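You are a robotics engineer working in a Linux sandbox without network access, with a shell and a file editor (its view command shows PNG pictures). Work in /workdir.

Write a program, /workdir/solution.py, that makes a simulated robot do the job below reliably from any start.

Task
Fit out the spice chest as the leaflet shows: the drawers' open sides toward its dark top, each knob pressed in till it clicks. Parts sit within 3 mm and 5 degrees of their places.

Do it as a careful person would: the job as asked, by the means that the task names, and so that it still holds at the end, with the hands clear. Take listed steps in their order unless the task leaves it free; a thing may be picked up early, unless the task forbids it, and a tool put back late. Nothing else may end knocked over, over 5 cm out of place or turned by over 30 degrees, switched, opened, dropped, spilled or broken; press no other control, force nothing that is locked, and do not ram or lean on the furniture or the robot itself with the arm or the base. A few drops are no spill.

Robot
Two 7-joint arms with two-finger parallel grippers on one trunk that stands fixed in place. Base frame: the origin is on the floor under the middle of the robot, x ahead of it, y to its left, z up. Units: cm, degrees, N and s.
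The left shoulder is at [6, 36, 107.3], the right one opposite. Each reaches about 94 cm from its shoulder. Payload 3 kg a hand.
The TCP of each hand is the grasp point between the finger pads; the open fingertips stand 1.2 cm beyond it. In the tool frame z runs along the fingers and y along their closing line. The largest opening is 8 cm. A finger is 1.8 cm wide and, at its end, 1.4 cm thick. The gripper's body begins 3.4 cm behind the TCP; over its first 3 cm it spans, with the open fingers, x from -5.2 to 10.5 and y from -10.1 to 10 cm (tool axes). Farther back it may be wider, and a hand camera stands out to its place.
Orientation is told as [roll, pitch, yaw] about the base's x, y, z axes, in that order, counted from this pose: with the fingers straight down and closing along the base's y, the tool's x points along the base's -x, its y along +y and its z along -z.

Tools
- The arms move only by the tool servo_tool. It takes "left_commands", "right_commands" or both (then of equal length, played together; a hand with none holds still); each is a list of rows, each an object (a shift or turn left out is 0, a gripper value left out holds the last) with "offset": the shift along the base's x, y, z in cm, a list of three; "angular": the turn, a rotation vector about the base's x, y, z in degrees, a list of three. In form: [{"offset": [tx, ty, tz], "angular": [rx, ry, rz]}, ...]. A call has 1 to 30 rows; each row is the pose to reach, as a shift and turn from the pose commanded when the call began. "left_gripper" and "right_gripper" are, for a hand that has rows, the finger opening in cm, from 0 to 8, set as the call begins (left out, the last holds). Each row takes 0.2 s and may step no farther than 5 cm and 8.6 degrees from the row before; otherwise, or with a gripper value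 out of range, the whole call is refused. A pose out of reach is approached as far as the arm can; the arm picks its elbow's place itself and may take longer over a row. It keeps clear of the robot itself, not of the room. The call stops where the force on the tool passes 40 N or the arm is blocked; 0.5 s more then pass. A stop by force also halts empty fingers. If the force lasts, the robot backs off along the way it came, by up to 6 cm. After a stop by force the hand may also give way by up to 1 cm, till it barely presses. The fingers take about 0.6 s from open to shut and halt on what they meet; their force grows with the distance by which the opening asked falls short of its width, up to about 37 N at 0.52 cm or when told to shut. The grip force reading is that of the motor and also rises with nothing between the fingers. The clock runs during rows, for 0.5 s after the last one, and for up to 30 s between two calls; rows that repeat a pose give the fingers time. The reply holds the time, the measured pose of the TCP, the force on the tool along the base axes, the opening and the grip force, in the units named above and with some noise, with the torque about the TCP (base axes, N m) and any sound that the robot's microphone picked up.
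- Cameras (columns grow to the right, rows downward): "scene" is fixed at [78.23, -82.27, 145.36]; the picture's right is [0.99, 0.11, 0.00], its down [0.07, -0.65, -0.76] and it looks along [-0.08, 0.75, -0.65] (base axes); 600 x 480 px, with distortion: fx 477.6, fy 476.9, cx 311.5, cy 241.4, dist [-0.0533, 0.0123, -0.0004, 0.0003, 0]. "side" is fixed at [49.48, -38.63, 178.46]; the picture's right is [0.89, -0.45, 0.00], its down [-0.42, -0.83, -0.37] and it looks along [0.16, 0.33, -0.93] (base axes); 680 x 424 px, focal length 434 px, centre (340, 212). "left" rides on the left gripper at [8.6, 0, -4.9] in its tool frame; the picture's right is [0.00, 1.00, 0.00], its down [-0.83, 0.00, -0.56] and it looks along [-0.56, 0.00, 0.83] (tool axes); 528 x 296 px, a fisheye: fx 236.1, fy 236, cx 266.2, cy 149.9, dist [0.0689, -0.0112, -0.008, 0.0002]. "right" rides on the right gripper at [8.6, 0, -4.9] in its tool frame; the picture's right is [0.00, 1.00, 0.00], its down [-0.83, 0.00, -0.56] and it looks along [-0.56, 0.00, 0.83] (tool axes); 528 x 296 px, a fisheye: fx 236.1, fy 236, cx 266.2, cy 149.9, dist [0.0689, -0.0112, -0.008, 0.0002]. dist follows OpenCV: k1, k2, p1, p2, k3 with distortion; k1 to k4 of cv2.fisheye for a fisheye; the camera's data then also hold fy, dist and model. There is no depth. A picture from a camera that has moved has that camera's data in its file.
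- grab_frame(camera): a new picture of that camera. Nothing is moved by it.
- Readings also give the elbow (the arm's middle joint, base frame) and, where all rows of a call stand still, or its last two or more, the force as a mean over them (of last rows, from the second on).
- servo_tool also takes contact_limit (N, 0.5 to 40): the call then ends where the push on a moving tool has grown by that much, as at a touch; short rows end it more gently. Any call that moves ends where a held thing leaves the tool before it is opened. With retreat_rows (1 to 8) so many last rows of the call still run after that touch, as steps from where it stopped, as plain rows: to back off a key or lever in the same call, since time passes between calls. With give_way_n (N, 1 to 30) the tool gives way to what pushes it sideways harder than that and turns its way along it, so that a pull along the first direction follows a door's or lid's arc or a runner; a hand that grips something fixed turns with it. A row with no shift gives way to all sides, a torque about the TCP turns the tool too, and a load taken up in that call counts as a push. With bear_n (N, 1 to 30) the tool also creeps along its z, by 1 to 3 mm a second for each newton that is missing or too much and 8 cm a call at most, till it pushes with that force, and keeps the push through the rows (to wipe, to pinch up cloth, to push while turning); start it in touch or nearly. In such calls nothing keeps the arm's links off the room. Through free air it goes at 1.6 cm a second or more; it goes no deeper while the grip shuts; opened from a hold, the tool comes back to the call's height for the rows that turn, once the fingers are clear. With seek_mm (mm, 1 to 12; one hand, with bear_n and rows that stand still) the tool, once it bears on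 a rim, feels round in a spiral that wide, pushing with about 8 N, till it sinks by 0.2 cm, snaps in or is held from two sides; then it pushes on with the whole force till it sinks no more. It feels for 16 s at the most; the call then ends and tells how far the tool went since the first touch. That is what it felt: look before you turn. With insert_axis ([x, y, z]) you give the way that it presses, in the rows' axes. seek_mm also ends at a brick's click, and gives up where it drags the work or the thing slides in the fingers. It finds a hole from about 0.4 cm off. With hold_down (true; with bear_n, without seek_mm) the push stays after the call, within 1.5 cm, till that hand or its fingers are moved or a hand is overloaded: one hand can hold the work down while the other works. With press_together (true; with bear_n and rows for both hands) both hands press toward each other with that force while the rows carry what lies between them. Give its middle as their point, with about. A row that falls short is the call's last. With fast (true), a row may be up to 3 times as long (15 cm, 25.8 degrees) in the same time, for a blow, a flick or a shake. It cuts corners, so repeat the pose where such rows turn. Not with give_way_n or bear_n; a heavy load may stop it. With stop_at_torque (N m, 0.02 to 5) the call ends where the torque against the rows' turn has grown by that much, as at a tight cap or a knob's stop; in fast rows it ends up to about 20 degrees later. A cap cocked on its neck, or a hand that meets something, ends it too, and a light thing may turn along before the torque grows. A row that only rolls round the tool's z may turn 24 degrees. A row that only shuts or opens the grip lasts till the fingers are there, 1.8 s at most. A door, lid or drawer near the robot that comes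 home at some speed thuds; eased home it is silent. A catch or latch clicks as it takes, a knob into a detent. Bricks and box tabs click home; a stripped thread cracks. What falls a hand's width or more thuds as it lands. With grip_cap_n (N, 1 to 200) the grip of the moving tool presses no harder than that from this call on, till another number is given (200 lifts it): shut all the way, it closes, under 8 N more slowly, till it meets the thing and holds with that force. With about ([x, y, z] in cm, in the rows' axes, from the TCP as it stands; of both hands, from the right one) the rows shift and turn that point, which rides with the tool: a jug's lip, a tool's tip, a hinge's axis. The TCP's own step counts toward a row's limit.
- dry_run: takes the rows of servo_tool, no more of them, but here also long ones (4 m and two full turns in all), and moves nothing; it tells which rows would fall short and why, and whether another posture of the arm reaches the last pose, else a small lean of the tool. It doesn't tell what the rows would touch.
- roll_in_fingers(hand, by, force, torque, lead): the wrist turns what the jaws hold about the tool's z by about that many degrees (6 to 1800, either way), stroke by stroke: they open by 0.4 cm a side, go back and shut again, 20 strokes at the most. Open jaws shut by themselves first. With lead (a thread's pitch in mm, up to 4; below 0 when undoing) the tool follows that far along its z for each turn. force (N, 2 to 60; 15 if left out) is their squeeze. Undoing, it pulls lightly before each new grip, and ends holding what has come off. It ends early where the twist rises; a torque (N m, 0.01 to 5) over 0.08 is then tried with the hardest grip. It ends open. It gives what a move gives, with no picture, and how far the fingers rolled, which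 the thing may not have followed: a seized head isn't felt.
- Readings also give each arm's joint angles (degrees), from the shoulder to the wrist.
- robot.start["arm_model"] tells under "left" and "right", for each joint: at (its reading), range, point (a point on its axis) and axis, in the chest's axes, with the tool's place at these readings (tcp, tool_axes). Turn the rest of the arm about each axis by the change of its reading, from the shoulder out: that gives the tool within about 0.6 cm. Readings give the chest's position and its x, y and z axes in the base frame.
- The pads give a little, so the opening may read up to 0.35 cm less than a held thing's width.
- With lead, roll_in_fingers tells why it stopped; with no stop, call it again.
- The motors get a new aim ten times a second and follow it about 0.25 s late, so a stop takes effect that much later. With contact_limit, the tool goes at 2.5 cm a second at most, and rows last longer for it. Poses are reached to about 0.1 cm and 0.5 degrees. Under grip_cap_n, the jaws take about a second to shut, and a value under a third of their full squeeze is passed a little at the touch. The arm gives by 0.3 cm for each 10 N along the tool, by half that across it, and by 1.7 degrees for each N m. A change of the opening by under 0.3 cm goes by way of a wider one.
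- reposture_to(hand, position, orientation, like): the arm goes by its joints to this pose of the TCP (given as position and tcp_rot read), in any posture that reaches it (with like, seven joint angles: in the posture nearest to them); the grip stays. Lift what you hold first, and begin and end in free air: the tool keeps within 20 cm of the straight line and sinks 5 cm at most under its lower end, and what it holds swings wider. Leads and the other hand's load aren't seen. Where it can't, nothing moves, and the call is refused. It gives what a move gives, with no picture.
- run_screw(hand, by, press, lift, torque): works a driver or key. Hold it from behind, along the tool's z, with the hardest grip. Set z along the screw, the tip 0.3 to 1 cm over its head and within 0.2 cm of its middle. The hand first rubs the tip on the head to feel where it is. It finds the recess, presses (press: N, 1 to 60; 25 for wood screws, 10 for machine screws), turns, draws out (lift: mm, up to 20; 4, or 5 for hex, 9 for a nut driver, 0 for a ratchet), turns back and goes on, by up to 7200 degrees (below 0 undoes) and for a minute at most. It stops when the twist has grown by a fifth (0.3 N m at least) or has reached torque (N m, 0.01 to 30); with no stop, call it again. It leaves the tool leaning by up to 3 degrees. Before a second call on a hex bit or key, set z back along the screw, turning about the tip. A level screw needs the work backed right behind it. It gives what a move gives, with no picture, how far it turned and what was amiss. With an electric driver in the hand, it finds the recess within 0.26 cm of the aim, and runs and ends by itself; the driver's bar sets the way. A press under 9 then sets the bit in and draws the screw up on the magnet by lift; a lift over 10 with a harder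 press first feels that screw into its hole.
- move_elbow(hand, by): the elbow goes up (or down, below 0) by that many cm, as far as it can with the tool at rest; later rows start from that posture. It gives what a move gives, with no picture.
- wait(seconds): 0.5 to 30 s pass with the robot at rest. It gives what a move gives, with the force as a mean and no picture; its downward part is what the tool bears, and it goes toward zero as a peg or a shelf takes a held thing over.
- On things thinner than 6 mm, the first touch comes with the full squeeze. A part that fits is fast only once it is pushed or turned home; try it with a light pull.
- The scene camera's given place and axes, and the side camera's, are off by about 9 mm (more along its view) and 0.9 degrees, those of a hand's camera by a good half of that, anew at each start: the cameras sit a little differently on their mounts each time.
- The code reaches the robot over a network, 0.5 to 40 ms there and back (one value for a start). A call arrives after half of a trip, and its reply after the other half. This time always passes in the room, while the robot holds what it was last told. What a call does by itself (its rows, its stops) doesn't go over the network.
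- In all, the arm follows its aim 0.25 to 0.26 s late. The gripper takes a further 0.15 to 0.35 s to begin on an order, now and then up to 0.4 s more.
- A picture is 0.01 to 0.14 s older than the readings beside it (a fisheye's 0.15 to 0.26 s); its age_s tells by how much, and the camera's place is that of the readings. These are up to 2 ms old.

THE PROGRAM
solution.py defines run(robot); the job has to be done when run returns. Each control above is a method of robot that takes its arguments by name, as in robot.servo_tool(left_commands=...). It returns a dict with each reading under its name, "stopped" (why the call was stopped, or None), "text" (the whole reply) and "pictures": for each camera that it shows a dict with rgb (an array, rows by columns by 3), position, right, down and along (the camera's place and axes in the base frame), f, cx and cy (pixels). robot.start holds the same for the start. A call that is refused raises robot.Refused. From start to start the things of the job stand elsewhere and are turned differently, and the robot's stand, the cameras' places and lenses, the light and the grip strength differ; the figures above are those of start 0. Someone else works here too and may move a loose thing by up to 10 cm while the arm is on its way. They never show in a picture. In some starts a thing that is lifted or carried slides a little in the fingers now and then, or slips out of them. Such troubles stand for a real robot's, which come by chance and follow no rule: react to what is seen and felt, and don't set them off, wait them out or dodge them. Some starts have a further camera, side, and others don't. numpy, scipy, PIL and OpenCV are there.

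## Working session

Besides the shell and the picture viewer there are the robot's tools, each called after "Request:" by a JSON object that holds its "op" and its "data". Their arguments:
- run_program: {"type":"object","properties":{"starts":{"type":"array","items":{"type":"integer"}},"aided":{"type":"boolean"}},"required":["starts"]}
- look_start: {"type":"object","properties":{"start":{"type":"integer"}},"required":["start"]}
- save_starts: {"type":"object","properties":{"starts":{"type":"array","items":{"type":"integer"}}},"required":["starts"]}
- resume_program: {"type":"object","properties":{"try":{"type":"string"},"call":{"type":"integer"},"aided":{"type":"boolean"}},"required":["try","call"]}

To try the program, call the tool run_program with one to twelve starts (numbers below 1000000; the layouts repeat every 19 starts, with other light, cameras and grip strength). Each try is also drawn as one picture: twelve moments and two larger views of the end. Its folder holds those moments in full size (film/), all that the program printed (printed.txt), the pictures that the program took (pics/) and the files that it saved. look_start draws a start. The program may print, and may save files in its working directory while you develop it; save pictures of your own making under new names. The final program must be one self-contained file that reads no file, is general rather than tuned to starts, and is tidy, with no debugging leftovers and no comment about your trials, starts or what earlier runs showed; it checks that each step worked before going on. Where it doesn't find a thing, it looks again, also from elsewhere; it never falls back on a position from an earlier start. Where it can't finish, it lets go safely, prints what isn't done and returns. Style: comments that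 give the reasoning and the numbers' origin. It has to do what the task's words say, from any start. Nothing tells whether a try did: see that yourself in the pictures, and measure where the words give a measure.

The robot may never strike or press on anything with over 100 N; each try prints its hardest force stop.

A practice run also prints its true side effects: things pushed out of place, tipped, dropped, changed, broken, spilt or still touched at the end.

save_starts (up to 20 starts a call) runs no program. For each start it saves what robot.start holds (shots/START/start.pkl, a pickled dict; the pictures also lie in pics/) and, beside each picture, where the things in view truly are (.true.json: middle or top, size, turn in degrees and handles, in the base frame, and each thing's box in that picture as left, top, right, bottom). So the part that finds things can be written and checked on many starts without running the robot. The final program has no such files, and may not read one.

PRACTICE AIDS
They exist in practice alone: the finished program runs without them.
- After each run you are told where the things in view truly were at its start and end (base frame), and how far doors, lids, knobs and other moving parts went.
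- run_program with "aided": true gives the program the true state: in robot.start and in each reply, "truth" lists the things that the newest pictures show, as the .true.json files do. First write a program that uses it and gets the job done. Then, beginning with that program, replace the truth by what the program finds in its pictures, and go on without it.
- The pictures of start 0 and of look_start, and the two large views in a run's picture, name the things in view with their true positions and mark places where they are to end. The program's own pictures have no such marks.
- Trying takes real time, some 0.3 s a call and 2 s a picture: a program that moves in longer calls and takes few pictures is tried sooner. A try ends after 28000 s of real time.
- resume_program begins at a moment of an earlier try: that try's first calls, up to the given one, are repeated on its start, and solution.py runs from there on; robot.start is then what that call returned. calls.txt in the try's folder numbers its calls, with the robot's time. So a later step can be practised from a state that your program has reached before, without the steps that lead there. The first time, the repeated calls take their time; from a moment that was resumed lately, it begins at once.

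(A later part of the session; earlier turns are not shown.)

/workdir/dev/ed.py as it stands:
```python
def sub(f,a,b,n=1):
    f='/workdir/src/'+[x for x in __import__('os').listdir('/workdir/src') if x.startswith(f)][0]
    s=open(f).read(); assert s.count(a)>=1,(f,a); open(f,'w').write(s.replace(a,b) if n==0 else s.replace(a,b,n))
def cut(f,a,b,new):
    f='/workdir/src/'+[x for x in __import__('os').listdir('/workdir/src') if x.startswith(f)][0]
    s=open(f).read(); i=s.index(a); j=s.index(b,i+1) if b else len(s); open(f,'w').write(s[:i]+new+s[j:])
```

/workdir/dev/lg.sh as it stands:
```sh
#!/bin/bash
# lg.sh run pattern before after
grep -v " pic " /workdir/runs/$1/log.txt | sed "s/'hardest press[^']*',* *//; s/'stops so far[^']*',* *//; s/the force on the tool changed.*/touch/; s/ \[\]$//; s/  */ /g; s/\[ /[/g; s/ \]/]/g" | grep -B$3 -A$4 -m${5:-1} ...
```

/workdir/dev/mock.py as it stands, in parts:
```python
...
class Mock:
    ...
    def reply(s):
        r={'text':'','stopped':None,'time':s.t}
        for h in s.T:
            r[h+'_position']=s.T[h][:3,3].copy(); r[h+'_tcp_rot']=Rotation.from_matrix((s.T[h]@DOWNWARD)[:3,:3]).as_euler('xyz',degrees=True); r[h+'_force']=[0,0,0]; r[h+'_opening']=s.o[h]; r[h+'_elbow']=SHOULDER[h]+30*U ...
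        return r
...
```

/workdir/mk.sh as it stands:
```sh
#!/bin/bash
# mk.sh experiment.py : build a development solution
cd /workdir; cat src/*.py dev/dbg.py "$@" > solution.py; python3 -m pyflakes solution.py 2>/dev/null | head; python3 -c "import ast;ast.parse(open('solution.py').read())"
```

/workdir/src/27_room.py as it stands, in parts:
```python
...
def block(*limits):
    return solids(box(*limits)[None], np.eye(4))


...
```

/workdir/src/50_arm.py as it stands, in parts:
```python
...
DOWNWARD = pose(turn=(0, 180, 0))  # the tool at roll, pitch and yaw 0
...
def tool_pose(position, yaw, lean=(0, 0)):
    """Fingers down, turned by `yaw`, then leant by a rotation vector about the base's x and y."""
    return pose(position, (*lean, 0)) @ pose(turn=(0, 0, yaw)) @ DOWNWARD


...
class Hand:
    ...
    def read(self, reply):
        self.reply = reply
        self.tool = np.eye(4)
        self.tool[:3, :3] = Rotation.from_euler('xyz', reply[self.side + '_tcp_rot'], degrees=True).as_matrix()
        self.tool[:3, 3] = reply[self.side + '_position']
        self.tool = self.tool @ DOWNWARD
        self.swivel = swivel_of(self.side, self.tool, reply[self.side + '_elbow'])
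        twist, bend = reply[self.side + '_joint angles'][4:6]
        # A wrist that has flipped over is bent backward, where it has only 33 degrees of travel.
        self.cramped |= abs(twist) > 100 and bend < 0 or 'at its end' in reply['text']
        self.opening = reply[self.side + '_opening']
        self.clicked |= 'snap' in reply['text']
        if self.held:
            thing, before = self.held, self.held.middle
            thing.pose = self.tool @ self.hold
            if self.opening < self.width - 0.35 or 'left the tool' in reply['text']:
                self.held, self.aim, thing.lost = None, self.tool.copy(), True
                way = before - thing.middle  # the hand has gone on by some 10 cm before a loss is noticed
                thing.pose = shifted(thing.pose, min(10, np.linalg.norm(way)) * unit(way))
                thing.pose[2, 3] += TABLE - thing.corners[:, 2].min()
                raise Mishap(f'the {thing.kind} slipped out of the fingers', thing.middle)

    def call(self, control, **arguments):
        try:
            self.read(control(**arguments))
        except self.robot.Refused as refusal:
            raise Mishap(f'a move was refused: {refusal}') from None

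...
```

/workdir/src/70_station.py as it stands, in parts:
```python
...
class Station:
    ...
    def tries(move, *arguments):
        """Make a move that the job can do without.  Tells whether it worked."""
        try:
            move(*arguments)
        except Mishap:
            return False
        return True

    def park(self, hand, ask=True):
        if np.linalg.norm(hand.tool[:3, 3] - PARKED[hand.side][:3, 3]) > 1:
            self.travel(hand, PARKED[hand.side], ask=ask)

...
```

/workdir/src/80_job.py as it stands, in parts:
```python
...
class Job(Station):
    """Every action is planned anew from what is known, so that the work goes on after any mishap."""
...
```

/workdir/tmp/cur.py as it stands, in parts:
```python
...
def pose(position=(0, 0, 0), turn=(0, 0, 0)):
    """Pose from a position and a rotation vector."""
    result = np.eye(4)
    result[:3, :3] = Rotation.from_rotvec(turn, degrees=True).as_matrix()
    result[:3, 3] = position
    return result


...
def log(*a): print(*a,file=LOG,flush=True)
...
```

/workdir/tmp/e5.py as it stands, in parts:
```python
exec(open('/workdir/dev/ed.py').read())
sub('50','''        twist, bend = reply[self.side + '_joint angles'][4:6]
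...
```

```bash
cd /workdir; W=260 dev/lg.sh 022_start0 "#1 " 0 70
```

```text
#1 2.0 r n7 [53.99 -50.11 103.05] [0.1 0.1 0.] F [0.3 0.3 0.4] o 8.0 
#2 5.2 l n0 {'osition': [63.5, -5.6, 92], 'ntation': [0, -45, -2.6], 'like': [45, 40, 0, 90, 150, -20, 100]} [63.52 -5.58 92.03] [-0.3 -45. -2.2] F [0.5 -0.3 -0.5] o 7.99 
joints [96.7, 60.5, -60.4, 108.3, 61.9, 10.8, 5.4] False
#3 9.5 l n15 {'gripper': 3.3} [76.89 29.42 92.03] [8.4 -2.1 -78.1] F [0.7 0.9 -0.8] o 3.36 
#4 11.0 l n0 {'by': 20} [76.87 29.37 92.08] [8.5 -2.1 -78.2] F [0.2 -0.2 -0.8] o 3.36 ['left hand out of reach, approached as far as the arm can: row 1']
#5 12.3 l n4 [79.96 37.9 91.97] [-0.2 -0.1 -96.3] F [0.7 -0.4 -1.1] o 3.36 
travel True [6.3, 44.3, -10.9, 75.7, 8.8, 61.1, -102.2] False
#6 18.1 l n0 {'osition': [84, 38, 90], 'ntation': [0, -31, 90], 'like': [0, 60, 0, 50, 160, -15, 0]} [84.02 38.04 90.05] [-0.2 -30.8 90.2] F [0. 0.1 -0.6] o 3.36 
joints [35.7, 80.3, -72.0, 53.7, 40.6, 75.0, 81.5] False
#7 20.5 l n9 {'gripper': 3.3} [82.76 38.05 90.61] [18.3 -11.7 31.5] F [-0.2 -0.1 -0.2] o 3.36 
#8 22.2 l n0 {'by': 20} [82.75 38.01 90.6] [18.4 -11.8 31.5] F [0.2 -0.1 -0.9] o 3.36 ['left hand out of reach, approached as far as the arm can: row 1']
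#9 23.5 l n4 [82.24 37.94 90.87] [17.1 -2.2 6.1] F [0.2 -0.6 0.3] o 3.36 
#10 24.9 l n4 [81.61 38.07 91.14] [12. 4.1 -19.3] F [-0.5 -0.5 -0.6] o 3.36 
#11 26.2 l n4 [81.14 37.99 91.45] [5.8 5.5 -46.2] F [-0.5 1.2 0.5] o 3.36 
#12 27.5 l n4 [80.53 37.99 91.67] [1.3 3.4 -72.9] F [-0.8 0.8 0.2] o 3.36 
#13 28.8 l n4 [79.97 37.9 92.01] [0.4 -0.3 -96.1] F [0.5 -1. 1.] o 3.36 
travel True [-10.8, 44.1, 12.8, 76.4, -9.8, 60.2, -92.7] False
#14 33.5 l n0 {'osition': [66, 10, 95], 'ntation': [0, 0, 0], 'like': [-150, -30, 160, 100, 0, 60, 0]} [66.03 10.02 94.99] [0.1 0. 0.1] F [0.4 -0.2 -1.] o 3.36 
joints [-126.8, -29.9, 146.0, 101.1, 19.8, 55.1, 11.3] False
#15 36.9 l n14 {'gripper': 3.3} [79.96 38.05 92.01] [0. -0.3 -96.3] F [-0.7 0.3 -0.6] o 3.36 
#16 38.2 l n0 {'by': 20} [79.96 38.06 92.] [-0.1 -0.1 -96.1] F [0.4 0.4 0.3] o 3.36 ['left hand out of reach, approached as far as the arm can: row 1']
travel True [-162.1, -47.2, 152.1, 75.3, 22.8, 63.0, -108.8] False
#17 39.5 l n4 [72.96 38. 95.19] [-0.1 0. -67.9] F [0.7 -0.8 -0.8] o 3.36 
#18 40.6 l n0 {'by': 20} [72.98 38.04 95.18] [-0.2 0.2 -68.1] F [-0.4 0.4 -0.8] o 3.36 ['left hand out of reach, approached as far as the arm can: row 1']
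#19 42.0 l n4 [64.96 37.88 98.79] [-0.2 0. -36.] F [-0.3 -0.9 -0.9] o 3.36 
#20 43.0 l n0 {'by': 20} [64.95 37.94 98.85] [-0.2 0.1 -36.2] F [-0.1 0.2 0.8] o 3.36 ['left hand out of reach, approached as far as the arm can: row 1']
#21 44.3 l n4 [57.05 37.95 102.55] [0. -0.2 -4.1] F [0. 0.1 -1.2] o 3.36 
#22 45.0 l n1 [56.03 37.94 103.01] [0.1 -0.1 -0.1] F [-0.2 -0.6 0.9] o 3.36 
#23 48.6 r n0 {'osition': [63.5, 5.6, 92], 'ntation': [0, -45, 2.6], 'like': [45, 40, 0, 90, 150, -20, 100]} [63.5 5.62 92.] [-0.3 -45.1 2.6] F [-0.8 -0.8 -0.4] o 8.0 
joints [96.7, 60.5, -60.4, 108.4, 60.8, 10.7, 6.2] False
#24 52.2 r n15 {'gripper': 3.3} [76.8 -29.5 91.99] [-8.1 -2. 78.1] F [-0.5 -0.3 -0.4] o 3.33 
#25 53.6 r n0 {'by': 20} [76.81 -29.54 91.98] [-8.3 -2. 77.9] F [0.7 -0.5 0.7] o 3.33 ['right hand out of reach, approached as far as the arm can: row 1']
#26 55.0 r n4 [79.97 -38.06 92.03] [0.2 0.2 95.9] F [0.7 -0.4 1.] o 3.33 
#27 55.9 r n0 {'by': 20} [79.97 -38.04 92.04] [0.2 0.2 95.9] F [0.4 -0.4 0.4] o 3.33 ['right hand out of reach, approached as far as the arm can: row 1']
travel True [8.5, 44.5, -14.1, 75.7, 11.0, 61.2, -102.9] False
#28 60.9 r n0 {'osition': [84, -38, 90], 'ntation': [0, -31, -90], 'like': [0, 60, 0, 50, 160, -15, 0]} [83.96 -37.95 89.98] [0. -31.1 -90.1] F [0.1 -1. 0.8] o 3.33 
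joints [35.9, 80.5, -72.1, 53.7, 40.5, 75.2, 81.6] False
#29 64.6 r n15 {'gripper': 3.3} [81.97 -38.03 91.04] [-15. 1.8 6.2] F [0.3 0. 1.] o 3.33 
#30 66.3 r n0 {'by': 20} [81.92 -38.04 91.12] [-14.9 1.8 6.1] F [0.6 0.5 -0.1] o 3.33 ['right hand out of reach, approached as far as the arm can: row 1']
#31 69.6 r n14 [80.1 -38.04 92.09] [0. 0.3 96.2] F [-0.1 -0.4 0.6] o 3.33 
travel True [-6.8, 44.0, 7.3, 75.6, -6.2, 60.7, -94.6] False
#32 74.3 r n0 {'osition': [66, -10, 95], 'ntation': [0, 0, 0], 'like': [-150, -30, 160, 100, 0, 60, 0]} [66. -10. 95.01] [0.1 -0.1 -0.1] F [-0.2 0.3 0.5] o 3.33 
joints [-126.7, -29.8, 145.9, 101.3, 20.0, 54.9, 11.1] False
#33 77.7 r n14 {'gripper': 3.3} [80. -38.07 91.98] [-0.2 -0.1 96.1] F [-0.4 -0.2 0.4] o 3.33 
#34 79.0 r n0 {'by': 20} [80.03 -38.1 92.04] [-0.2 0.1 96.] F [0.6 0.2 -0.1] o 3.33 ['right hand out of reach, approached as far as the arm can: row 1']
travel True [-161.9, -47.2, 151.8, 75.5, 22.9, 62.7, -108.7] False
#35 82.3 r n14 [54.01 -50.01 102.96] [0.2 0.1 0.3] F [-0.9 -0.4 -0.3] o 3.33 
#36 83.8 r n0 {'by': 20} [53.98 -49.98 103.] [-0.3 0.1 0.3] F [0.6 -1.7 -0.5] o 3.33 ['right hand out of reach, approached as far as the arm can: row 1']
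END ['wide drawer', 'small drawer', 'small drawer', 'small drawer', 'small drawer', 'lower shelf', 'upper shelf', 'divider', 'divider', 'knob', 'knob', 'knob', 'knob', 'knob'] cpu 2 MB 90
```

```bash
cd /workdir; cat > tmp/e6.py <<'EOF'
exec(open('/workdir/dev/ed.py').read())
cut('50','''        twist, bend = reply''','''        self.opening = reply''','''        # The first and the fifth joint stay within 90 degrees, unless the shoulder or the wrist has flipped over.
        flipped = np.abs(reply[self.side + '_joint angles'])[[0, 4]].max() > 110
        self.cramped |= flipped or 'at its end' in reply['text']
''')
EOF
python3 tmp/e6.py; cat > tmp/r.py <<'EOF'
def work(j):
    for t in j.things: t.pose=pose((70,0,0))
    j.park(j.hands[1]); 
    for h,sg in zip(j.hands,(1,-1)):
        h.call(SPY.reposture_to,hand=h.side,position=[66,10*sg,95],orientation=[0,0,0],like=[-150,-30,160,100,0,60,0])
        h.aim=h.tool.copy(); log('joints',h.reply[h.side+'_joint angles'],h.cramped)
        ok=j.tries(j.travel,h,tool_pose((80,38*sg,92),-96*sg),3.3); log('travel',ok,h.reply[h.side+'_joint angles'],h.cramped)
        if sg<0: continue
        def T(p,r): return pose(p)@np.block([[Rotation.from_euler('xyz',r,degrees=True).as_matrix(),np.zeros((3,1))],[np.zeros((1,3)),np.ones((1,1))]])@DOWNWARD
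        for t in ROUTE:
            ok=j.tries(j.travel,h,T(*t),3.3); log('travel',ok,h.reply[h.side+'_joint angles'],h.cramped)
        j.park(h)
Job.work=work
EOF
W=120 dev/lg.sh 020_start71 "^#770" 14 0
```

```text
<< confirm knob@[68. 41.7 74.8] = 0.67 moved [-0.01 -0.2] -1.2
#755 1155.9 l n4 [66.95 41.67 78.18] [-0.4 30.9 179.2] F [0.1 0.1 0.2] o 3.3 
#757 1157.7 l n1 [66.84 41.75 78.21] [-0.4 30.9 179.3] F [0.2 -0.5 -0.3] o 3.3 
#759 1160.6 l n7 {'t_limit': 5} [66.92 41.8 75.61] [0.1 31. 179.6] F [0.8 0.6 1.] o 3.3 
<< confirm knob@[67.9 41.7 74.8] = 0.44 moved [-0.08 -0.02] 0.1
#762 1162.9 l n1 {'gripper': 0.0} [66.92 41.8 75.63] [0.1 31. 179.6] F [-0.2 0.2 0.3] o 1.78 
#763 1164.4 l n5 [66.86 41.74 78.09] [0.1 31. 179.6] F [-0.5 -0.3 -0.7] o 1.78 
>> insert left [3.95 5.4 6.68]
#764 1166.0 l n5 [66.74 40.91 88.01] [2.2 31.4 -176.6] F [0.1 0.1 0.9] o 1.78 
#765 1167.6 l n5 [66.17 31.48 87.98] [23.3 25.5 -136.1] F [-0.2 0.5 0.2] o 1.78 
#766 1170.6 l n12 [64.68 8.37 87.92] [35.5 -22.4 -63.5] F [0.3 0.1 1.3] o 1.78 
#767 1171.4 l n0 {'by': 20} [64.66 8.56 87.86] [34.9 -22.6 -62.8] F [0.1 -0.2 -1.1] o 1.78 ['left hand out of reach, app
#768 1173.7 l n9 [63.71 -5.98 86.03] [0.3 -45. -2.8] F [0.4 -0.2 1.] o 1.78 
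#769 1174.6 l n0 {'by': 20} [63.74 -5.91 85.97] [0.4 -44.9 -2.3] F [0.3 0. 0.] o 1.78 ['left hand out of reach, approach
#770 1178.2 r n15 {'gripper': 8.0} [66.89 -25.34 96.46] [11.1 -20.2 89.5] F [-0.5 0.7 0.6] o 7.96 
```

```bash
cd /workdir; cat >> tmp/r.py <<'EOF'
ROUTE=[((66.8,41,94),(0,31,179.6)),((63.7,-6,94),(0,-45,-2.6)),((83.3,38.9,92),(0,0,-96)),((83.3,38.9,92),(0,0,-96))]
EOF
./mk.sh tmp/r.py
```

```text
(no output)
```

Request:
{"op": "run_program", "data": {"starts": [0]}}

```text
start 0: the program ran to its end; ended at 57 s after 25 calls; force stops 0; side effects: none; picture: runs/023_start0/film.png
truly, at the start (base frame, cm): spice chest case middle [80.1, -10.1, 78.1], turned 95.0 degrees; one-groove shelf middle [82.4, 23.2, 78.2], turned -90.0 degrees; two-groove shelf middle [76.4, 23.1, 78.2], turned -90.0 degrees; divider middle [70.4, 26.4, 78.2], turned -90.0 degrees; divider middle [70.4, 19.8, 78.2], turned -90.0 degrees; wide drawer middle [59.5, -34.0, 77.5], turned 73.0 degrees; small drawer middle [61.0, -18.3, 77.5], turned 1.0 degrees; small drawer middle [82.4, -45.1, 77.5], turned -171.0 degrees; small drawer middle [59.9, -1.0, 77.5], turned 84.0 degrees; small drawer middle [77.2, -29.3, 77.5], turned 60.0 degrees; drawer knob middle [77.7, 6.0, 75.5], turned -40.0 degrees; drawer knob middle [85.4, 34.2, 75.5], turned -104.0 degrees; drawer knob middle [57.3, 21.3, 75.5], turned -143.0 degrees; drawer knob middle [70.8, 5.1, 75.5], turned 107.0 degrees; drawer knob middle [85.6, 11.9, 75.5], turned 97.0 degrees; knob rack middle [63.0, 20.5, 74.9], turned -90.0 degrees
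truly, at the end (base frame, cm): spice chest case middle [80.1, -10.1, 78.1], turned 95.0 degrees; one-groove shelf middle [82.4, 23.2, 78.2], turned -90.0 degrees; two-groove shelf middle [76.4, 23.1, 78.2], turned -90.0 degrees; divider middle [70.4, 26.4, 78.2], turned -90.0 degrees; divider middle [70.4, 19.8, 78.2], turned -90.0 degrees; wide drawer middle [59.5, -34.0, 77.5], turned 73.0 degrees; small drawer middle [61.0, -18.3, 77.5], turned 1.0 degrees; small drawer middle [82.4, -45.1, 77.5], turned -171.0 degrees; small drawer middle [59.9, -1.0, 77.5], turned 84.0 degrees; small drawer middle [77.2, -29.3, 77.5], turned 60.0 degrees; drawer knob middle [77.7, 6.0, 75.5], turned -40.0 degrees; drawer knob middle [85.4, 34.2, 75.5], turned -104.0 degrees; drawer knob middle [57.3, 21.3, 75.5], turned -143.0 degrees; drawer knob middle [70.8, 5.1, 75.5], turned 107.0 degrees; drawer knob middle [85.6, 11.9, 75.5], turned 97.0 degrees; knob rack middle [63.0, 20.5, 74.9], turned -90.0 degrees
Not fitted: wide drawer, small drawer, small drawer, small drawer, small drawer, lower shelf, upper shelf, divider, divider, knob, knob, knob, knob, knob.
```

```bash
cd /workdir; W=200 dev/lg.sh 023_start0 "#1 " 0 70 | grep -v "n0 {'by"
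```

```text
#1 2.0 r n7 [53.97 -50.06 103.05] [0.1 0.1 0.1] F [0.3 0.4 0.5] o 8.0 
#2 6.6 l n0 {'osition': [66, 10, 95], 'ntation': [0, 0, 0], 'like': [-150, -30, 160, 100, 0, 60, 0]} [66.01 10.01 95.04] [0.1 0. 0.] F [0.6 0.1 -0.3] o 7.99 
joints [-127.1, -29.7, 146.4, 101.1, 19.4, 55.0, 11.5] True
#3 7.7 l n3 [66.04 10.03 101.98] [0.1 -0.1 0.] F [-0.1 0. 0.] o 7.99 
#4 12.3 l n0 {'osition': [60, 18.0, 106], 'ntation': [0, 0, 0], 'like': [10.0, -5.3, 7.4, 134.9, 0.9, 50.3, 16.8]} [59.96 17.94 105.99] [0.1 -0.1 -0.2] F [0. 0.6 0.] o 7.99 
#5 14.5 l n7 {'gripper': 3.3} [70.87 28.93 98.39] [0. 0.1 -52.] F [-0.3 0.1 0.6] o 3.34 
#6 16.3 l n6 [80.05 38.17 92.] [-0.1 0.1 -95.7] F [-0.9 0. 0.1] o 3.34 
travel True [-4.6, 43.8, 4.1, 75.7, -3.4, 60.7, -95.7] False
travel False [-4.6, 43.8, 4.1, 75.7, -3.4, 60.7, -95.7] False
#7 17.9 l n4 {'gripper': 3.3} [76.85 29.53 92.4] [8.4 -2.1 -77.4] F [-0.6 0.7 0.] o 3.34 
#8 19.4 l n5 [72.3 17.43 92.95] [16.2 -13.9 -53.5] F [0.6 0.9 -0.9] o 3.34 
#9 22.1 l n10 [63.75 -6. 94.03] [-0.1 -45.1 -2.4] F [-0.7 -1.2 0.3] o 3.34 
travel True [57.6, 30.6, -24.7, 107.6, -64.1, 15.1, 96.4] False
#11 27.7 l n15 {'gripper': 3.3} [79.52 30.34 92.46] [8.4 -2.2 -77.9] F [0.1 -0.5 0.3] o 3.34 
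#13 30.1 l n4 [83.27 38.98 92.02] [-0.1 0.1 -95.8] F [-1.1 -0.2 0.2] o 3.34 
travel True [-11.8, 53.3, 16.3, 60.7, -14.1, 67.9, -92.3] False
#15 31.6 l n1 {'gripper': 3.3} [83.26 38.94 92.] [-0.2 0. -95.9] F [-0.6 -0.5 0.3] o 3.34 
travel True [-11.8, 53.3, 16.3, 60.7, -14.1, 67.9, -92.3] False
#17 34.6 l n4 [75.97 38.62 94.93] [0. 0.1 -69.9] F [-0.7 0.1 -0.4] o 3.34 
#18 36.6 l n4 [67.61 38.37 98.33] [-0.1 0.1 -40.4] F [0.5 0. -0.1] o 3.34 
#19 38.0 l n4 [59.28 38.2 101.62] [-0.1 -0.2 -10.6] F [0.8 -0.5 0.1] o 3.34 
#20 38.9 l n2 [56.1 38.01 102.96] [-0.2 0.3 0.4] F [0.6 -0.1 -0.5] o 3.34 
#21 44.0 r n0 {'osition': [66, -10, 95], 'ntation': [0, 0, 0], 'like': [-150, -30, 160, 100, 0, 60, 0]} [66.05 -10.03 94.99] [0.2 -0.1 0.1] F [-0.3 -0.9 -0.1] o 8.0 
joints [-127.0, -29.7, 146.2, 101.3, 19.8, 54.9, 11.0] True
#22 45.2 r n3 [65.97 -9.93 101.95] [0.2 -0.1 0.1] F [0.3 0.3 -0.7] o 8.0 
#23 49.8 r n0 {'osition': [60, -18.0, 106], 'ntation': [0, 0, 0], 'like': [7.9, -19.0, 8.3, 140.0, 3.1, 58.9, 14.1]} [60.03 -18.02 106.] [0.1 -0.1 0.1] F [0. 0.5 -0.3] o 8.0 
#24 53.1 r n14 {'gripper': 3.3} [79.91 -38.01 91.97] [0. 0.1 95.8] F [0.1 0. 0.1] o 3.34 
travel True [-8.8, 43.9, 10.1, 76.2, -8.1, 60.6, -93.3] False
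#25 56.5 r n14 [53.99 -50.02 103.01] [-0.1 0. -0.1] F [0.5 -0.1 0.] o 3.34 
END ['wide drawer', 'small drawer', 'small drawer', 'small drawer', 'small drawer', 'lower shelf', 'upper shelf', 'divider', 'divider', 'knob', 'knob', 'knob', 'knob', 'knob'] cpu 2 MB 90
```

```bash
cd /workdir; ./mk.sh; rm -rf old/src_024; cp -r src old/src_024; (python3 dev/mock2.py 0 > tmp/d0.txt 2>&1 &) ; (python3 dev/mock2.py 1 > tmp/d1.txt 2>&1 &)
```

```text
(no output)
```

Request:
{"op": "run_program", "data": {"starts": [77,78,79,80,81,82,83,84,86,87]}}

```text
start 77: the program ran to its end; ended at 918 s after 628 calls; force stops 0; side effects: none; picture: runs/024_start77/film.png
truly, at the start (base frame, cm): spice chest case middle [76.7, -1.4, 78.1], turned 140.0 degrees; one-groove shelf middle [85.0, 22.2, 78.2], turned -90.0 degrees; two-groove shelf middle [79.0, 22.1, 78.2], turned -90.0 degrees; divider middle [73.0, 25.4, 78.2], turned -90.0 degrees; divider middle [73.0, 18.8, 78.2], turned -90.0 degrees; wide drawer middle [65.4, -34.5, 77.5], turned 91.0 degrees; small drawer middle [61.1, -20.7, 77.5], turned 171.0 degrees; small drawer middle [77.2, -21.1, 77.5], turned 107.0 degrees; small drawer middle [79.7, -34.2, 77.5], turned 46.0 degrees; small drawer middle [90.2, -26.5, 77.5], turned -59.0 degrees; drawer knob middle [57.9, 23.9, 75.5], turned 172.0 degrees; drawer knob middle [67.6, 15.6, 75.5], turned 72.0 degrees; drawer knob middle [64.6, 41.5, 75.5], turned -45.0 degrees; drawer knob middle [67.6, 26.1, 75.5], turned 6.0 degrees; drawer knob middle [72.9, 35.3, 75.5], turned 134.0 degrees; knob rack middle [63.0, 25.5, 74.9], turned -90.0 degrees
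truly, at the end (base frame, cm): spice chest case middle [72.0, -2.0, 78.1], turned 140.0 degrees; one-groove shelf middle [73.8, 0.1, 78.1], turned 140.0 degrees; two-groove shelf middle [70.3, -4.1, 78.1], turned -40.0 degrees; divider middle [68.5, -6.1, 78.1], turned -130.0 degrees; divider middle [72.1, -2.0, 78.1], turned -130.0 degrees; wide drawer middle [75.6, 2.1, 78.1], turned 140.0 degrees; small drawer middle [69.0, 0.6, 78.1], turned 140.0 degrees; small drawer middle [65.5, -3.6, 78.1], turned 140.0 degrees; small drawer middle [75.0, -4.6, 78.1], turned 140.0 degrees; small drawer middle [71.6, -8.7, 78.1], turned 140.0 degrees; drawer knob middle [75.6, 2.1, 82.2], turned 91.0 degrees; drawer knob middle [71.6, -8.7, 82.2], turned -9.0 degrees; drawer knob middle [69.0, 0.6, 82.2], turned -54.0 degrees; drawer knob middle [75.0, -4.6, 82.2], turned -67.0 degrees; drawer knob middle [65.5, -3.6, 82.2], turned 137.0 degrees; knob rack middle [63.0, 25.5, 74.9], turned -90.0 degrees
Trouble: the wide drawer slipped out of the fingers.
The chest is fitted out.

start 78: the program ran to its end; ended at 924 s after 629 calls; force stops 0; side effects: none; picture: runs/024_start78/film.png
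truly, at the start (base frame, cm): spice chest case middle [75.0, -0.5, 78.1], turned 90.0 degrees; one-groove shelf middle [89.1, 23.9, 78.2], turned -94.0 degrees; two-groove shelf middle [83.1, 24.3, 78.2], turned -94.0 degrees; divider middle [77.3, 28.0, 78.2], turned -94.0 degrees; divider middle [76.9, 21.4, 78.2], turned -94.0 degrees; wide drawer middle [58.0, -14.5, 77.5], turned 86.0 degrees; small drawer middle [72.0, -42.2, 77.5], turned 115.0 degrees; small drawer middle [71.9, -26.4, 77.5], turned -42.0 degrees; small drawer middle [81.2, -16.3, 77.5], turned 133.0 degrees; small drawer middle [83.4, -26.7, 77.5], turned 164.0 degrees; drawer knob middle [76.2, 13.0, 75.5], turned -113.0 degrees; drawer knob middle [55.3, 30.3, 75.5], turned 52.0 degrees; drawer knob middle [82.4, 36.1, 75.5], turned -82.0 degrees; drawer knob middle [74.4, 35.2, 75.5], turned 144.0 degrees; drawer knob middle [68.5, 42.3, 75.5], turned 58.0 degrees; knob rack middle [63.0, 25.5, 74.9], turned -90.0 degrees
truly, at the end (base frame, cm): spice chest case middle [70.9, -0.2, 78.1], turned 91.0 degrees; one-groove shelf middle [73.6, -0.2, 78.1], turned 91.0 degrees; two-groove shelf middle [68.2, -0.3, 78.1], turned -89.0 degrees; divider middle [70.9, -0.2, 78.1], turned 1.0 degrees; divider middle [65.6, -0.3, 78.1], turned 0.0 degrees; wide drawer middle [76.3, 0.0, 78.1], turned 91.0 degrees; small drawer middle [70.9, 3.7, 78.1], turned 91.0 degrees; small drawer middle [65.5, 3.7, 78.1], turned 91.0 degrees; small drawer middle [71.0, -4.2, 78.1], turned 91.0 degrees; small drawer middle [65.6, -4.3, 78.1], turned 91.0 degrees; drawer knob middle [76.3, 0.0, 82.2], turned -121.0 degrees; drawer knob middle [70.9, 3.7, 82.2], turned 32.0 degrees; drawer knob middle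 [65.5, 3.7, 82.2], turned -147.0 degrees; drawer knob middle [65.6, -4.3, 82.2], turned 96.0 degrees; drawer knob middle [71.0, -4.2, 82.2], turned -10.0 degrees; knob rack middle [63.0, 25.5, 74.9], turned -90.0 degrees
The chest is fitted out.

start 79: the program ran to its end; ended at 1367 s after 898 calls; force stops 0; side effects: none; picture: runs/024_start79/film.png
truly, at the start (base frame, cm): spice chest case middle [82.9, 9.8, 78.1], turned 87.0 degrees; one-groove shelf middle [89.6, 33.8, 78.2], turned -94.0 degrees; two-groove shelf middle [83.6, 34.3, 78.2], turned -94.0 degrees; divider middle [77.9, 38.0, 78.2], turned -94.0 degrees; divider middle [77.4, 31.4, 78.2], turned -94.0 degrees; wide drawer middle [67.1, -25.2, 77.5], turned -84.0 degrees; small drawer middle [89.7, -30.2, 77.5], turned -47.0 degrees; small drawer middle [77.9, -24.6, 77.5], turned -163.0 degrees; small drawer middle [88.1, -12.8, 77.5], turned 157.0 degrees; small drawer middle [74.6, -12.6, 77.5], turned -13.0 degrees; drawer knob middle [69.4, 14.8, 75.5], turned 106.0 degrees; drawer knob middle [83.4, 46.4, 75.5], turned 171.0 degrees; drawer knob middle [78.4, 45.7, 75.5], turned -82.0 degrees; drawer knob middle [64.5, 12.3, 75.5], turned -151.0 degrees; drawer knob middle [64.0, 18.0, 75.5], turned 42.0 degrees; knob rack middle [68.0, 35.5, 74.9], turned -90.0 degrees
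truly, at the end (base frame, cm): spice chest case middle [71.9, -3.7, 78.1], turned 87.0 degrees; one-groove shelf middle [74.6, -3.8, 78.1], turned 87.0 degrees; two-groove shelf middle [69.1, -3.5, 78.1], turned -93.0 degrees; divider middle [66.5, -3.4, 78.1], turned -3.0 degrees; divider middle [71.9, -3.7, 78.1], turned -3.0 degrees; wide drawer middle [77.2, -4.0, 78.1], turned 87.0 degrees; small drawer middle [71.7, -7.6, 78.1], turned 87.0 degrees; small drawer middle [72.0, 0.4, 78.1], turned 87.0 degrees; small drawer middle [66.7, 0.5, 78.1], turned 87.0 degrees; small drawer middle [66.3, -7.4, 78.1], turned 87.0 degrees; drawer knob middle [66.3, -7.4, 82.2], turned 50.0 degrees; drawer knob middle [77.2, -4.0, 82.2], turned -157.0 degrees; drawer knob middle [66.7, 0.5, 82.2], turned 30.0 degrees; drawer knob middle [71.7, -7.6, 82.2], turned -101.0 degrees; drawer knob middle [72.0, 0.4, 82.2], turned 12.0 degrees; knob rack middle [68.0, 35.5, 74.9], turned -90.0 degrees
Trouble: the fingers did not get the divider.
Trouble: the small drawer slipped out of the fingers.
Trouble: the wide drawer slipped out of the fingers.
Trouble: the fingers did not get the knob.
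The chest is fitted out.

start 80: the program ran to its end; ended at 878 s after 617 calls; force stops 0; side effects: none; picture: runs/024_start80/film.png
truly, at the start (base frame, cm): spice chest case middle [67.5, -6.9, 78.1], turned 93.0 degrees; one-groove shelf middle [89.4, 22.8, 78.2], turned -95.0 degrees; two-groove shelf middle [83.5, 23.3, 78.2], turned -95.0 degrees; divider middle [77.8, 27.1, 78.2], turned -95.0 degrees; divider middle [77.2, 20.6, 78.2], turned -95.0 degrees; wide drawer middle [61.6, -34.5, 77.5], turned -73.0 degrees; small drawer middle [77.4, -25.1, 77.5], turned 120.0 degrees; small drawer middle [79.2, -40.5, 77.5], turned 92.0 degrees; small drawer middle [82.7, -2.8, 77.5], turned 90.0 degrees; small drawer middle [88.4, -38.1, 77.5], turned 22.0 degrees; drawer knob middle [82.6, 39.0, 75.5], turned 5.0 degrees; drawer knob middle [56.5, 20.6, 75.5], turned -56.0 degrees; drawer knob middle [64.4, 37.3, 75.5], turned 39.0 degrees; drawer knob middle [57.5, 28.9, 75.5], turned -22.0 degrees; drawer knob middle [72.8, 9.4, 75.5], turned 115.0 degrees; knob rack middle [63.0, 20.5, 74.9], turned -90.0 degrees
truly, at the end (base frame, cm): spice chest case middle [68.0, -6.8, 78.1], turned 93.0 degrees; one-groove shelf middle [70.7, -6.7, 78.1], turned 93.0 degrees; two-groove shelf middle [65.3, -6.9, 78.1], turned -87.0 degrees; divider middle [62.6, -7.1, 78.1], turned 2.0 degrees; divider middle [68.0, -6.8, 78.1], turned 2.0 degrees; wide drawer middle [73.3, -6.6, 78.1], turned 93.0 degrees; small drawer middle [68.2, -10.7, 78.1], turned 93.0 degrees; small drawer middle [67.8, -2.8, 78.1], turned 93.0 degrees; small drawer middle [62.5, -3.2, 78.1], turned 92.0 degrees; small drawer middle [62.8, -11.0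, 78.1], turned 93.0 degrees; drawer knob middle [73.3, -6.6, 82.2], turned 61.0 degrees; drawer knob middle [68.2, -10.7, 82.2], turned -96.0 degrees; drawer knob middle [62.8, -11.0, 82.2], turned 19.0 degrees; drawer knob middle [62.5, -3.2, 82.2], turned -58.0 degrees; drawer knob middle [67.8, -2.8, 82.2], turned -140.0 degrees; knob rack middle [63.0, 20.5, 74.9], turned -90.0 degrees
The chest is fitted out.

start 81: the program ran to its end; ended at 920 s after 632 calls; force stops 0; side effects: none; picture: runs/024_start81/film.png
truly, at the start (base frame, cm): spice chest case middle [75.0, -0.5, 78.1], turned 90.0 degrees; one-groove shelf middle [86.3, 23.6, 78.2], turned -87.0 degrees; two-groove shelf middle [80.4, 23.3, 78.2], turned -87.0 degrees; divider middle [74.2, 26.3, 78.2], turned -87.0 degrees; divider middle [74.5, 19.7, 78.2], turned -87.0 degrees; wide drawer middle [73.1, -38.2, 77.5], turned 118.0 degrees; small drawer middle [64.8, -22.3, 77.5], turned 31.0 degrees; small drawer middle [75.6, -18.0, 77.5], turned 12.0 degrees; small drawer middle [89.0, -24.5, 77.5], turned 102.0 degrees; small drawer middle [85.1, -37.5, 77.5], turned -176.0 degrees; drawer knob middle [81.0, 34.9, 75.5], turned -41.0 degrees; drawer knob middle [60.6, 3.0, 75.5], turned -175.0 degrees; drawer knob middle [73.6, 32.9, 75.5], turned 151.0 degrees; drawer knob middle [66.9, 39.8, 75.5], turned 158.0 degrees; drawer knob middle [58.4, 22.3, 75.5], turned -44.0 degrees; knob rack middle [63.0, 25.5, 74.9], turned -90.0 degrees
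truly, at the end (base frame, cm): spice chest case middle [71.8, -1.3, 78.1], turned 90.0 degrees; one-groove shelf middle [74.4, -1.2, 78.1], turned 90.0 degrees; two-groove shelf middle [69.0, -1.2, 78.1], turned -90.0 degrees; divider middle [66.4, -1.3, 78.1], turned -180.0 degrees; divider middle [71.7, -1.2, 78.1], turned 180.0 degrees; wide drawer middle [77.1, -1.3, 78.1], turned 90.0 degrees; small drawer middle [71.7, 2.7, 78.1], turned 90.0 degrees; small drawer middle [71.8, -5.2, 78.1], turned 90.0 degrees; small drawer middle [66.3, -5.3, 78.1], turned 90.0 degrees; small drawer middle [66.3, 2.7, 78.1], turned 90.0 degrees; drawer knob middle [66.3, -5.3, 82.2], turned -110.0 degrees; drawer knob middle [66.3, 2.7, 82.2], turned 121.0 degrees; drawer knob middle [71.7, 2.7, 82.2], turned -96.0 degrees; drawer knob middle [71.8, -5.2, 82.2], turned 107.0 degrees; drawer knob middle [77.1, -1.3, 82.2], turned 143.0 degrees; knob rack middle [63.0, 25.5, 74.9], turned -90.0 degrees
The chest is fitted out.

start 82: the program ran to its end; ended at 1028 s after 698 calls; force stops 0; side effects: none; picture: runs/024_start82/film.png
truly, at the start (base frame, cm): spice chest case middle [77.0, 1.9, 78.1], turned 93.0 degrees; one-groove shelf middle [83.4, 28.4, 78.2], turned -91.0 degrees; two-groove shelf middle [77.4, 28.5, 78.2], turned -91.0 degrees; divider middle [71.5, 31.9, 78.2], turned -91.0 degrees; divider middle [71.3, 25.3, 78.2], turned -91.0 degrees; wide drawer middle [62.0, -21.5, 77.5], turned -124.0 degrees; small drawer middle [81.3, -13.3, 77.5], turned -156.0 degrees; small drawer middle [82.1, -43.7, 77.5], turned 143.0 degrees; small drawer middle [75.9, -27.7, 77.5], turned -146.0 degrees; small drawer middle [88.6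, -24.7, 77.5], turned -127.0 degrees; drawer knob middle [58.8, 1.8, 75.5], turned -118.0 degrees; drawer knob middle [60.1, 9.0, 75.5], turned -133.0 degrees; drawer knob middle [57.8, 23.2, 75.5], turned -29.0 degrees; drawer knob middle [60.5, 43.9, 75.5], turned 121.0 degrees; drawer knob middle [55.1, 11.9, 75.5], turned -24.0 degrees; knob rack middle [63.0, 25.5, 74.9], turned -90.0 degrees
truly, at the end (base frame, cm): spice chest case middle [70.1, 1.9, 78.1], turned 92.0 degrees; one-groove shelf middle [72.8, 2.0, 78.1], turned 92.0 degrees; two-groove shelf middle [67.4, 1.8, 78.1], turned -88.0 degrees; divider middle [64.7, 1.7, 78.1], turned 2.0 degrees; divider middle [70.1, 1.9, 78.1], turned 2.0 degrees; wide drawer middle [75.4, 2.1, 78.1], turned 92.0 degrees; small drawer middle [70.0, 5.9, 78.1], turned 92.0 degrees; small drawer middle [70.2, -2.1, 78.1], turned 92.0 degrees; small drawer middle [64.9, -2.3, 78.1], turned 92.0 degrees; small drawer middle [64.6, 5.7, 78.1], turned 92.0 degrees; drawer knob middle [64.6, 5.7, 82.2], turned -161.0 degrees; drawer knob middle [64.9, -2.3, 82.2], turned 155.0 degrees; drawer knob middle [70.2, -2.1, 82.2], turned -44.0 degrees; drawer knob middle [75.4, 2.1, 82.2], turned 54.0 degrees; drawer knob middle [70.0, 5.9, 82.2], turned 2.0 degrees; knob rack middle [63.0, 25.5, 74.9], turned -90.0 degrees
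Trouble: the fingers did not get the small drawer.
Trouble: the small drawer is the other way round.
The chest is fitted out.

start 83: the program ran to its end; ended at 1626 s after 999 calls; force stops 0; side effects: none; picture: runs/024_start83/film.png
truly, at the start (base frame, cm): spice chest case middle [73.4, 2.0, 78.1], turned -9.0 degrees; one-groove shelf middle [88.2, 32.1, 78.2], turned -67.0 degrees; two-groove shelf middle [82.7, 29.7, 78.2], turned -67.0 degrees; divider middle [75.9, 30.3, 78.2], turned -67.0 degrees; divider middle [78.5, 24.3, 78.2], turned -67.0 degrees; wide drawer middle [62.8, -36.2, 77.5], turned -143.0 degrees; small drawer middle [66.6, -16.5, 77.5], turned -79.0 degrees; small drawer middle [57.8, -18.8, 77.5], turned -108.0 degrees; small drawer middle [81.4, -27.6, 77.5], turned 88.0 degrees; small drawer middle [92.0, -40.0, 77.5], turned -83.0 degrees; drawer knob middle [69.5, 38.9, 75.5], turned -120.0 degrees; drawer knob middle [63.4, 45.6, 75.5], turned 68.0 degrees; drawer knob middle [67.4, 33.3, 75.5], turned -77.0 degrees; drawer knob middle [91.9, 17.7, 75.5], turned -16.0 degrees; drawer knob middle [54.8, 17.7, 75.5], turned -111.0 degrees; knob rack middle [63.0, 25.5, 74.9], turned -90.0 degrees
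truly, at the end (base frame, cm): spice chest case middle [69.5, -0.2, 78.1], turned -9.0 degrees; one-groove shelf middle [69.0, -2.9, 78.1], turned -9.0 degrees; two-groove shelf middle [69.9, 2.5, 78.1], turned -9.0 degrees; divider middle [70.3, 5.1, 78.1], turned -99.0 degrees; divider middle [69.4, -0.2, 78.1], turned -99.0 degrees; wide drawer middle [62.8, -36.2, 77.5], turned -143.0 degrees; small drawer middle [66.5, 5.8, 78.1], turned -9.0 degrees; small drawer middle [65.6, 0.4, 78.1], turned -9.0 degrees; small drawer middle [73.3, -0.7, 78.1], turned -9.0 degrees; small drawer middle [100.0, -41.8, 77.5], turned -82.0 degrees; drawer knob middle [69.5, 38.9, 75.5], turned -120.0 degrees; drawer knob middle [63.4, 45.6, 75.5], turned 68.0 degrees; drawer knob middle [67.4, 33.3, 75.5], turned -77.0 degrees; drawer knob middle [91.9, 17.7, 75.5], turned -16.0 degrees; drawer knob middle [54.8, 17.7, 75.5], turned -111.0 degrees; knob rack middle [63.0, 25.5, 74.9], turned -90.0 degrees
Trouble: the small drawer is not where it was.
Trouble: no grip gets the small drawer to its place.
Trouble: the small drawer is not to be seen.
Trouble: the small drawer is not to be seen.
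Trouble: the small drawer is not to be seen.
Trouble: the small drawer is not to be seen.
Trouble: the small drawer is not to be seen.
Trouble: the small drawer is not to be seen.
Not fitted: wide drawer, small drawer, knob, knob, knob, knob, knob.

start 84: the program ran to its end; ended at 1064 s after 735 calls; force stops 0; side effects: none; picture: runs/024_start84/film.png
truly, at the start (base frame, cm): spice chest case middle [72.0, -3.6, 78.1], turned 108.0 degrees; one-groove shelf middle [86.6, 20.9, 78.2], turned -94.0 degrees; two-groove shelf middle [80.7, 21.3, 78.2], turned -94.0 degrees; divider middle [74.9, 25.0, 78.2], turned -94.0 degrees; divider middle [74.4, 18.4, 78.2], turned -94.0 degrees; wide drawer middle [62.2, -33.4, 77.5], turned -114.0 degrees; small drawer middle [83.3, -23.7, 77.5], turned -93.0 degrees; small drawer middle [73.9, -43.7, 77.5], turned -136.0 degrees; small drawer middle [90.1, -29.2, 77.5], turned -93.0 degrees; small drawer middle [76.8, -33.6, 77.5], turned -149.0 degrees; drawer knob middle [57.0, 35.9, 75.5], turned -129.0 degrees; drawer knob middle [70.3, 33.5, 75.5], turned -69.0 degrees; drawer knob middle [54.7, 8.2, 75.5], turned -63.0 degrees; drawer knob middle [89.6, 6.2, 75.5], turned 88.0 degrees; drawer knob middle [65.7, 23.8, 74.8], turned 83.0 degrees; knob rack middle [60.6, 21.9, 74.9], turned -95.0 degrees
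truly, at the end (base frame, cm): spice chest case middle [68.8, -14.6, 78.1], turned 107.0 degrees; one-groove shelf middle [71.4, -13.8, 78.1], turned 107.0 degrees; two-groove shelf middle [66.3, -15.4, 78.1], turned -73.0 degrees; divider middle [68.8, -14.6, 78.1], turned 18.0 degrees; divider middle [63.7, -16.2, 78.1], turned 18.0 degrees; wide drawer middle [74.0, -13.0, 78.1], turned 107.0 degrees; small drawer middle [64.9, -20.0, 78.1], turned 107.0 degrees; small drawer middle [67.7, -10.9, 78.1], turned 108.0 degrees; small drawer middle [62.5, -12.4, 78.1], turned 107.0 degrees; small drawer middle [70.0, -18.4, 78.1], turned 107.0 degrees; drawer knob middle [62.5, -12.4, 82.2], turned 165.0 degrees; drawer knob middle [67.7, -10.9, 82.2], turned -101.0 degrees; drawer knob middle [70.0, -18.4, 82.2], turned -23.0 degrees; drawer knob middle [74.0, -13.0, 82.2], turned 125.0 degrees; drawer knob middle [64.9, -20.0, 82.2], turned 95.0 degrees; knob rack middle [60.6, 21.9, 74.9], turned -95.0 degrees
Trouble: the divider slipped out of the fingers.
Trouble: the small drawer slipped out of the fingers.
The chest is fitted out.

start 86: the program ran to its end; ended at 987 s after 690 calls; force stops 0; side effects: none; picture: runs/024_start86/film.png
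truly, at the start (base frame, cm): spice chest case middle [73.6, 2.3, 78.1], turned 7.0 degrees; one-groove shelf middle [86.1, 36.5, 78.2], turned -80.0 degrees; two-groove shelf middle [80.2, 35.5, 78.2], turned -80.0 degrees; divider middle [73.7, 37.7, 78.2], turned -80.0 degrees; divider middle [74.8, 31.2, 78.2], turned -80.0 degrees; wide drawer middle [57.6, -14.7, 77.5], turned -90.0 degrees; small drawer middle [79.9, -30.0, 77.5], turned -154.0 degrees; small drawer middle [68.7, -16.2, 77.5], turned 107.0 degrees; small drawer middle [66.4, -31.2, 77.5], turned 144.0 degrees; small drawer middle [93.5, -21.1, 77.5], turned 136.0 degrees; drawer knob middle [57.6, 40.7, 75.5], turned -111.0 degrees; drawer knob middle [90.2, 16.3, 75.5], turned 0.0 degrees; drawer knob middle [67.9, 20.2, 75.5], turned 151.0 degrees; drawer knob middle [78.5, 48.5, 75.5], turned 128.0 degrees; drawer knob middle [72.9, 47.6, 75.5], turned 12.0 degrees; knob rack middle [63.0, 35.5, 74.9], turned -90.0 degrees
truly, at the end (base frame, cm): spice chest case middle [69.7, 0.5, 78.1], turned 7.0 degrees; one-groove shelf middle [70.0, -2.2, 78.1], turned 7.0 degrees; two-groove shelf middle [69.4, 3.2, 78.1], turned -173.0 degrees; divider middle [69.7, 0.5, 78.1], turned -84.0 degrees; divider middle [69.0, 5.9, 78.1], turned -82.0 degrees; wide drawer middle [70.4, -4.9, 78.1], turned 7.0 degrees; small drawer middle [65.2, 5.4, 78.1], turned 7.0 degrees; small drawer middle [73.6, 1.0, 78.1], turned 7.0 degrees; small drawer middle [65.7, 0.0, 78.1], turned 7.0 degrees; small drawer middle [73.0, 6.3, 78.1], turned 7.0 degrees; drawer knob middle [70.4, -4.9, 82.2], turned 113.0 degrees; drawer knob middle [73.0, 6.3, 82.2], turned -101.0 degrees; drawer knob middle [65.7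, 0.0, 82.2], turned -136.0 degrees; drawer knob middle [73.6, 1.0, 82.2], turned -12.0 degrees; drawer knob middle [65.2, 5.4, 82.2], turned -123.0 degrees; knob rack middle [63.0, 35.5, 74.9], turned -90.0 degrees
Trouble: the fingers did not get the wide drawer.
The chest is fitted out.

start 87: the program ran to its end; ended at 896 s after 628 calls; force stops 0; side effects: none; picture: runs/024_start87/film.png
truly, at the start (base frame, cm): spice chest case middle [64.9, 1.3, 78.1], turned 77.0 degrees; one-groove shelf middle [89.5, 25.6, 78.2], turned -100.0 degrees; two-groove shelf middle [83.6, 26.7, 78.2], turned -100.0 degrees; divider middle [78.2, 31.0, 78.2], turned -100.0 degrees; divider middle [77.1, 24.5, 78.2], turned -100.0 degrees; wide drawer middle [71.0, -28.7, 77.5], turned 6.0 degrees; small drawer middle [83.0, -43.8, 77.5], turned 144.0 degrees; small drawer middle [67.6, -39.8, 77.5], turned 41.0 degrees; small drawer middle [71.4, -18.5, 77.5], turned -102.0 degrees; small drawer middle [86.6, -30.5, 77.5], turned -36.0 degrees; drawer knob middle [75.2, 40.8, 75.5], turned -133.0 degrees; drawer knob middle [56.8, 18.6, 75.5], turned -86.0 degrees; drawer knob middle [66.4, 40.8, 75.5], turned 18.0 degrees; drawer knob middle [71.2, 28.9, 75.5], turned 171.0 degrees; drawer knob middle [67.4, 17.4, 75.5], turned 166.0 degrees; knob rack middle [63.0, 25.5, 74.9], turned -90.0 degrees
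truly, at the end (base frame, cm): spice chest case middle [65.0, 1.5, 78.1], turned 77.0 degrees; one-groove shelf middle [67.6, 0.8, 78.1], turned 77.0 degrees; two-groove shelf middle [62.4, 2.1, 78.1], turned -103.0 degrees; divider middle [65.0, 1.5, 78.1], turned -13.0 degrees; divider middle [59.7, 2.6, 78.1], turned -13.0 degrees; wide drawer middle [70.3, 0.2, 78.1], turned 77.0 degrees; small drawer middle [64.1, -2.5, 78.1], turned 77.0 degrees; small drawer middle [65.9, 5.3, 78.1], turned 77.0 degrees; small drawer middle [60.6, 6.4, 78.1], turned 77.0 degrees; small drawer middle [58.9, -1.2, 78.1], turned 77.0 degrees; drawer knob middle [65.9, 5.3, 82.2], turned 147.0 degrees; drawer knob middle [58.9, -1.2, 82.2], turned -97.0 degrees; drawer knob middle [64.1, -2.5, 82.2], turned -71.0 degrees; drawer knob middle [70.3, 0.2, 82.2], turned 100.0 degrees; drawer knob middle [60.6, 6.4, 82.2], turned 165.0 degrees; knob rack middle [63.0, 25.5, 74.9], turned -90.0 degrees
The chest is fitted out.
```

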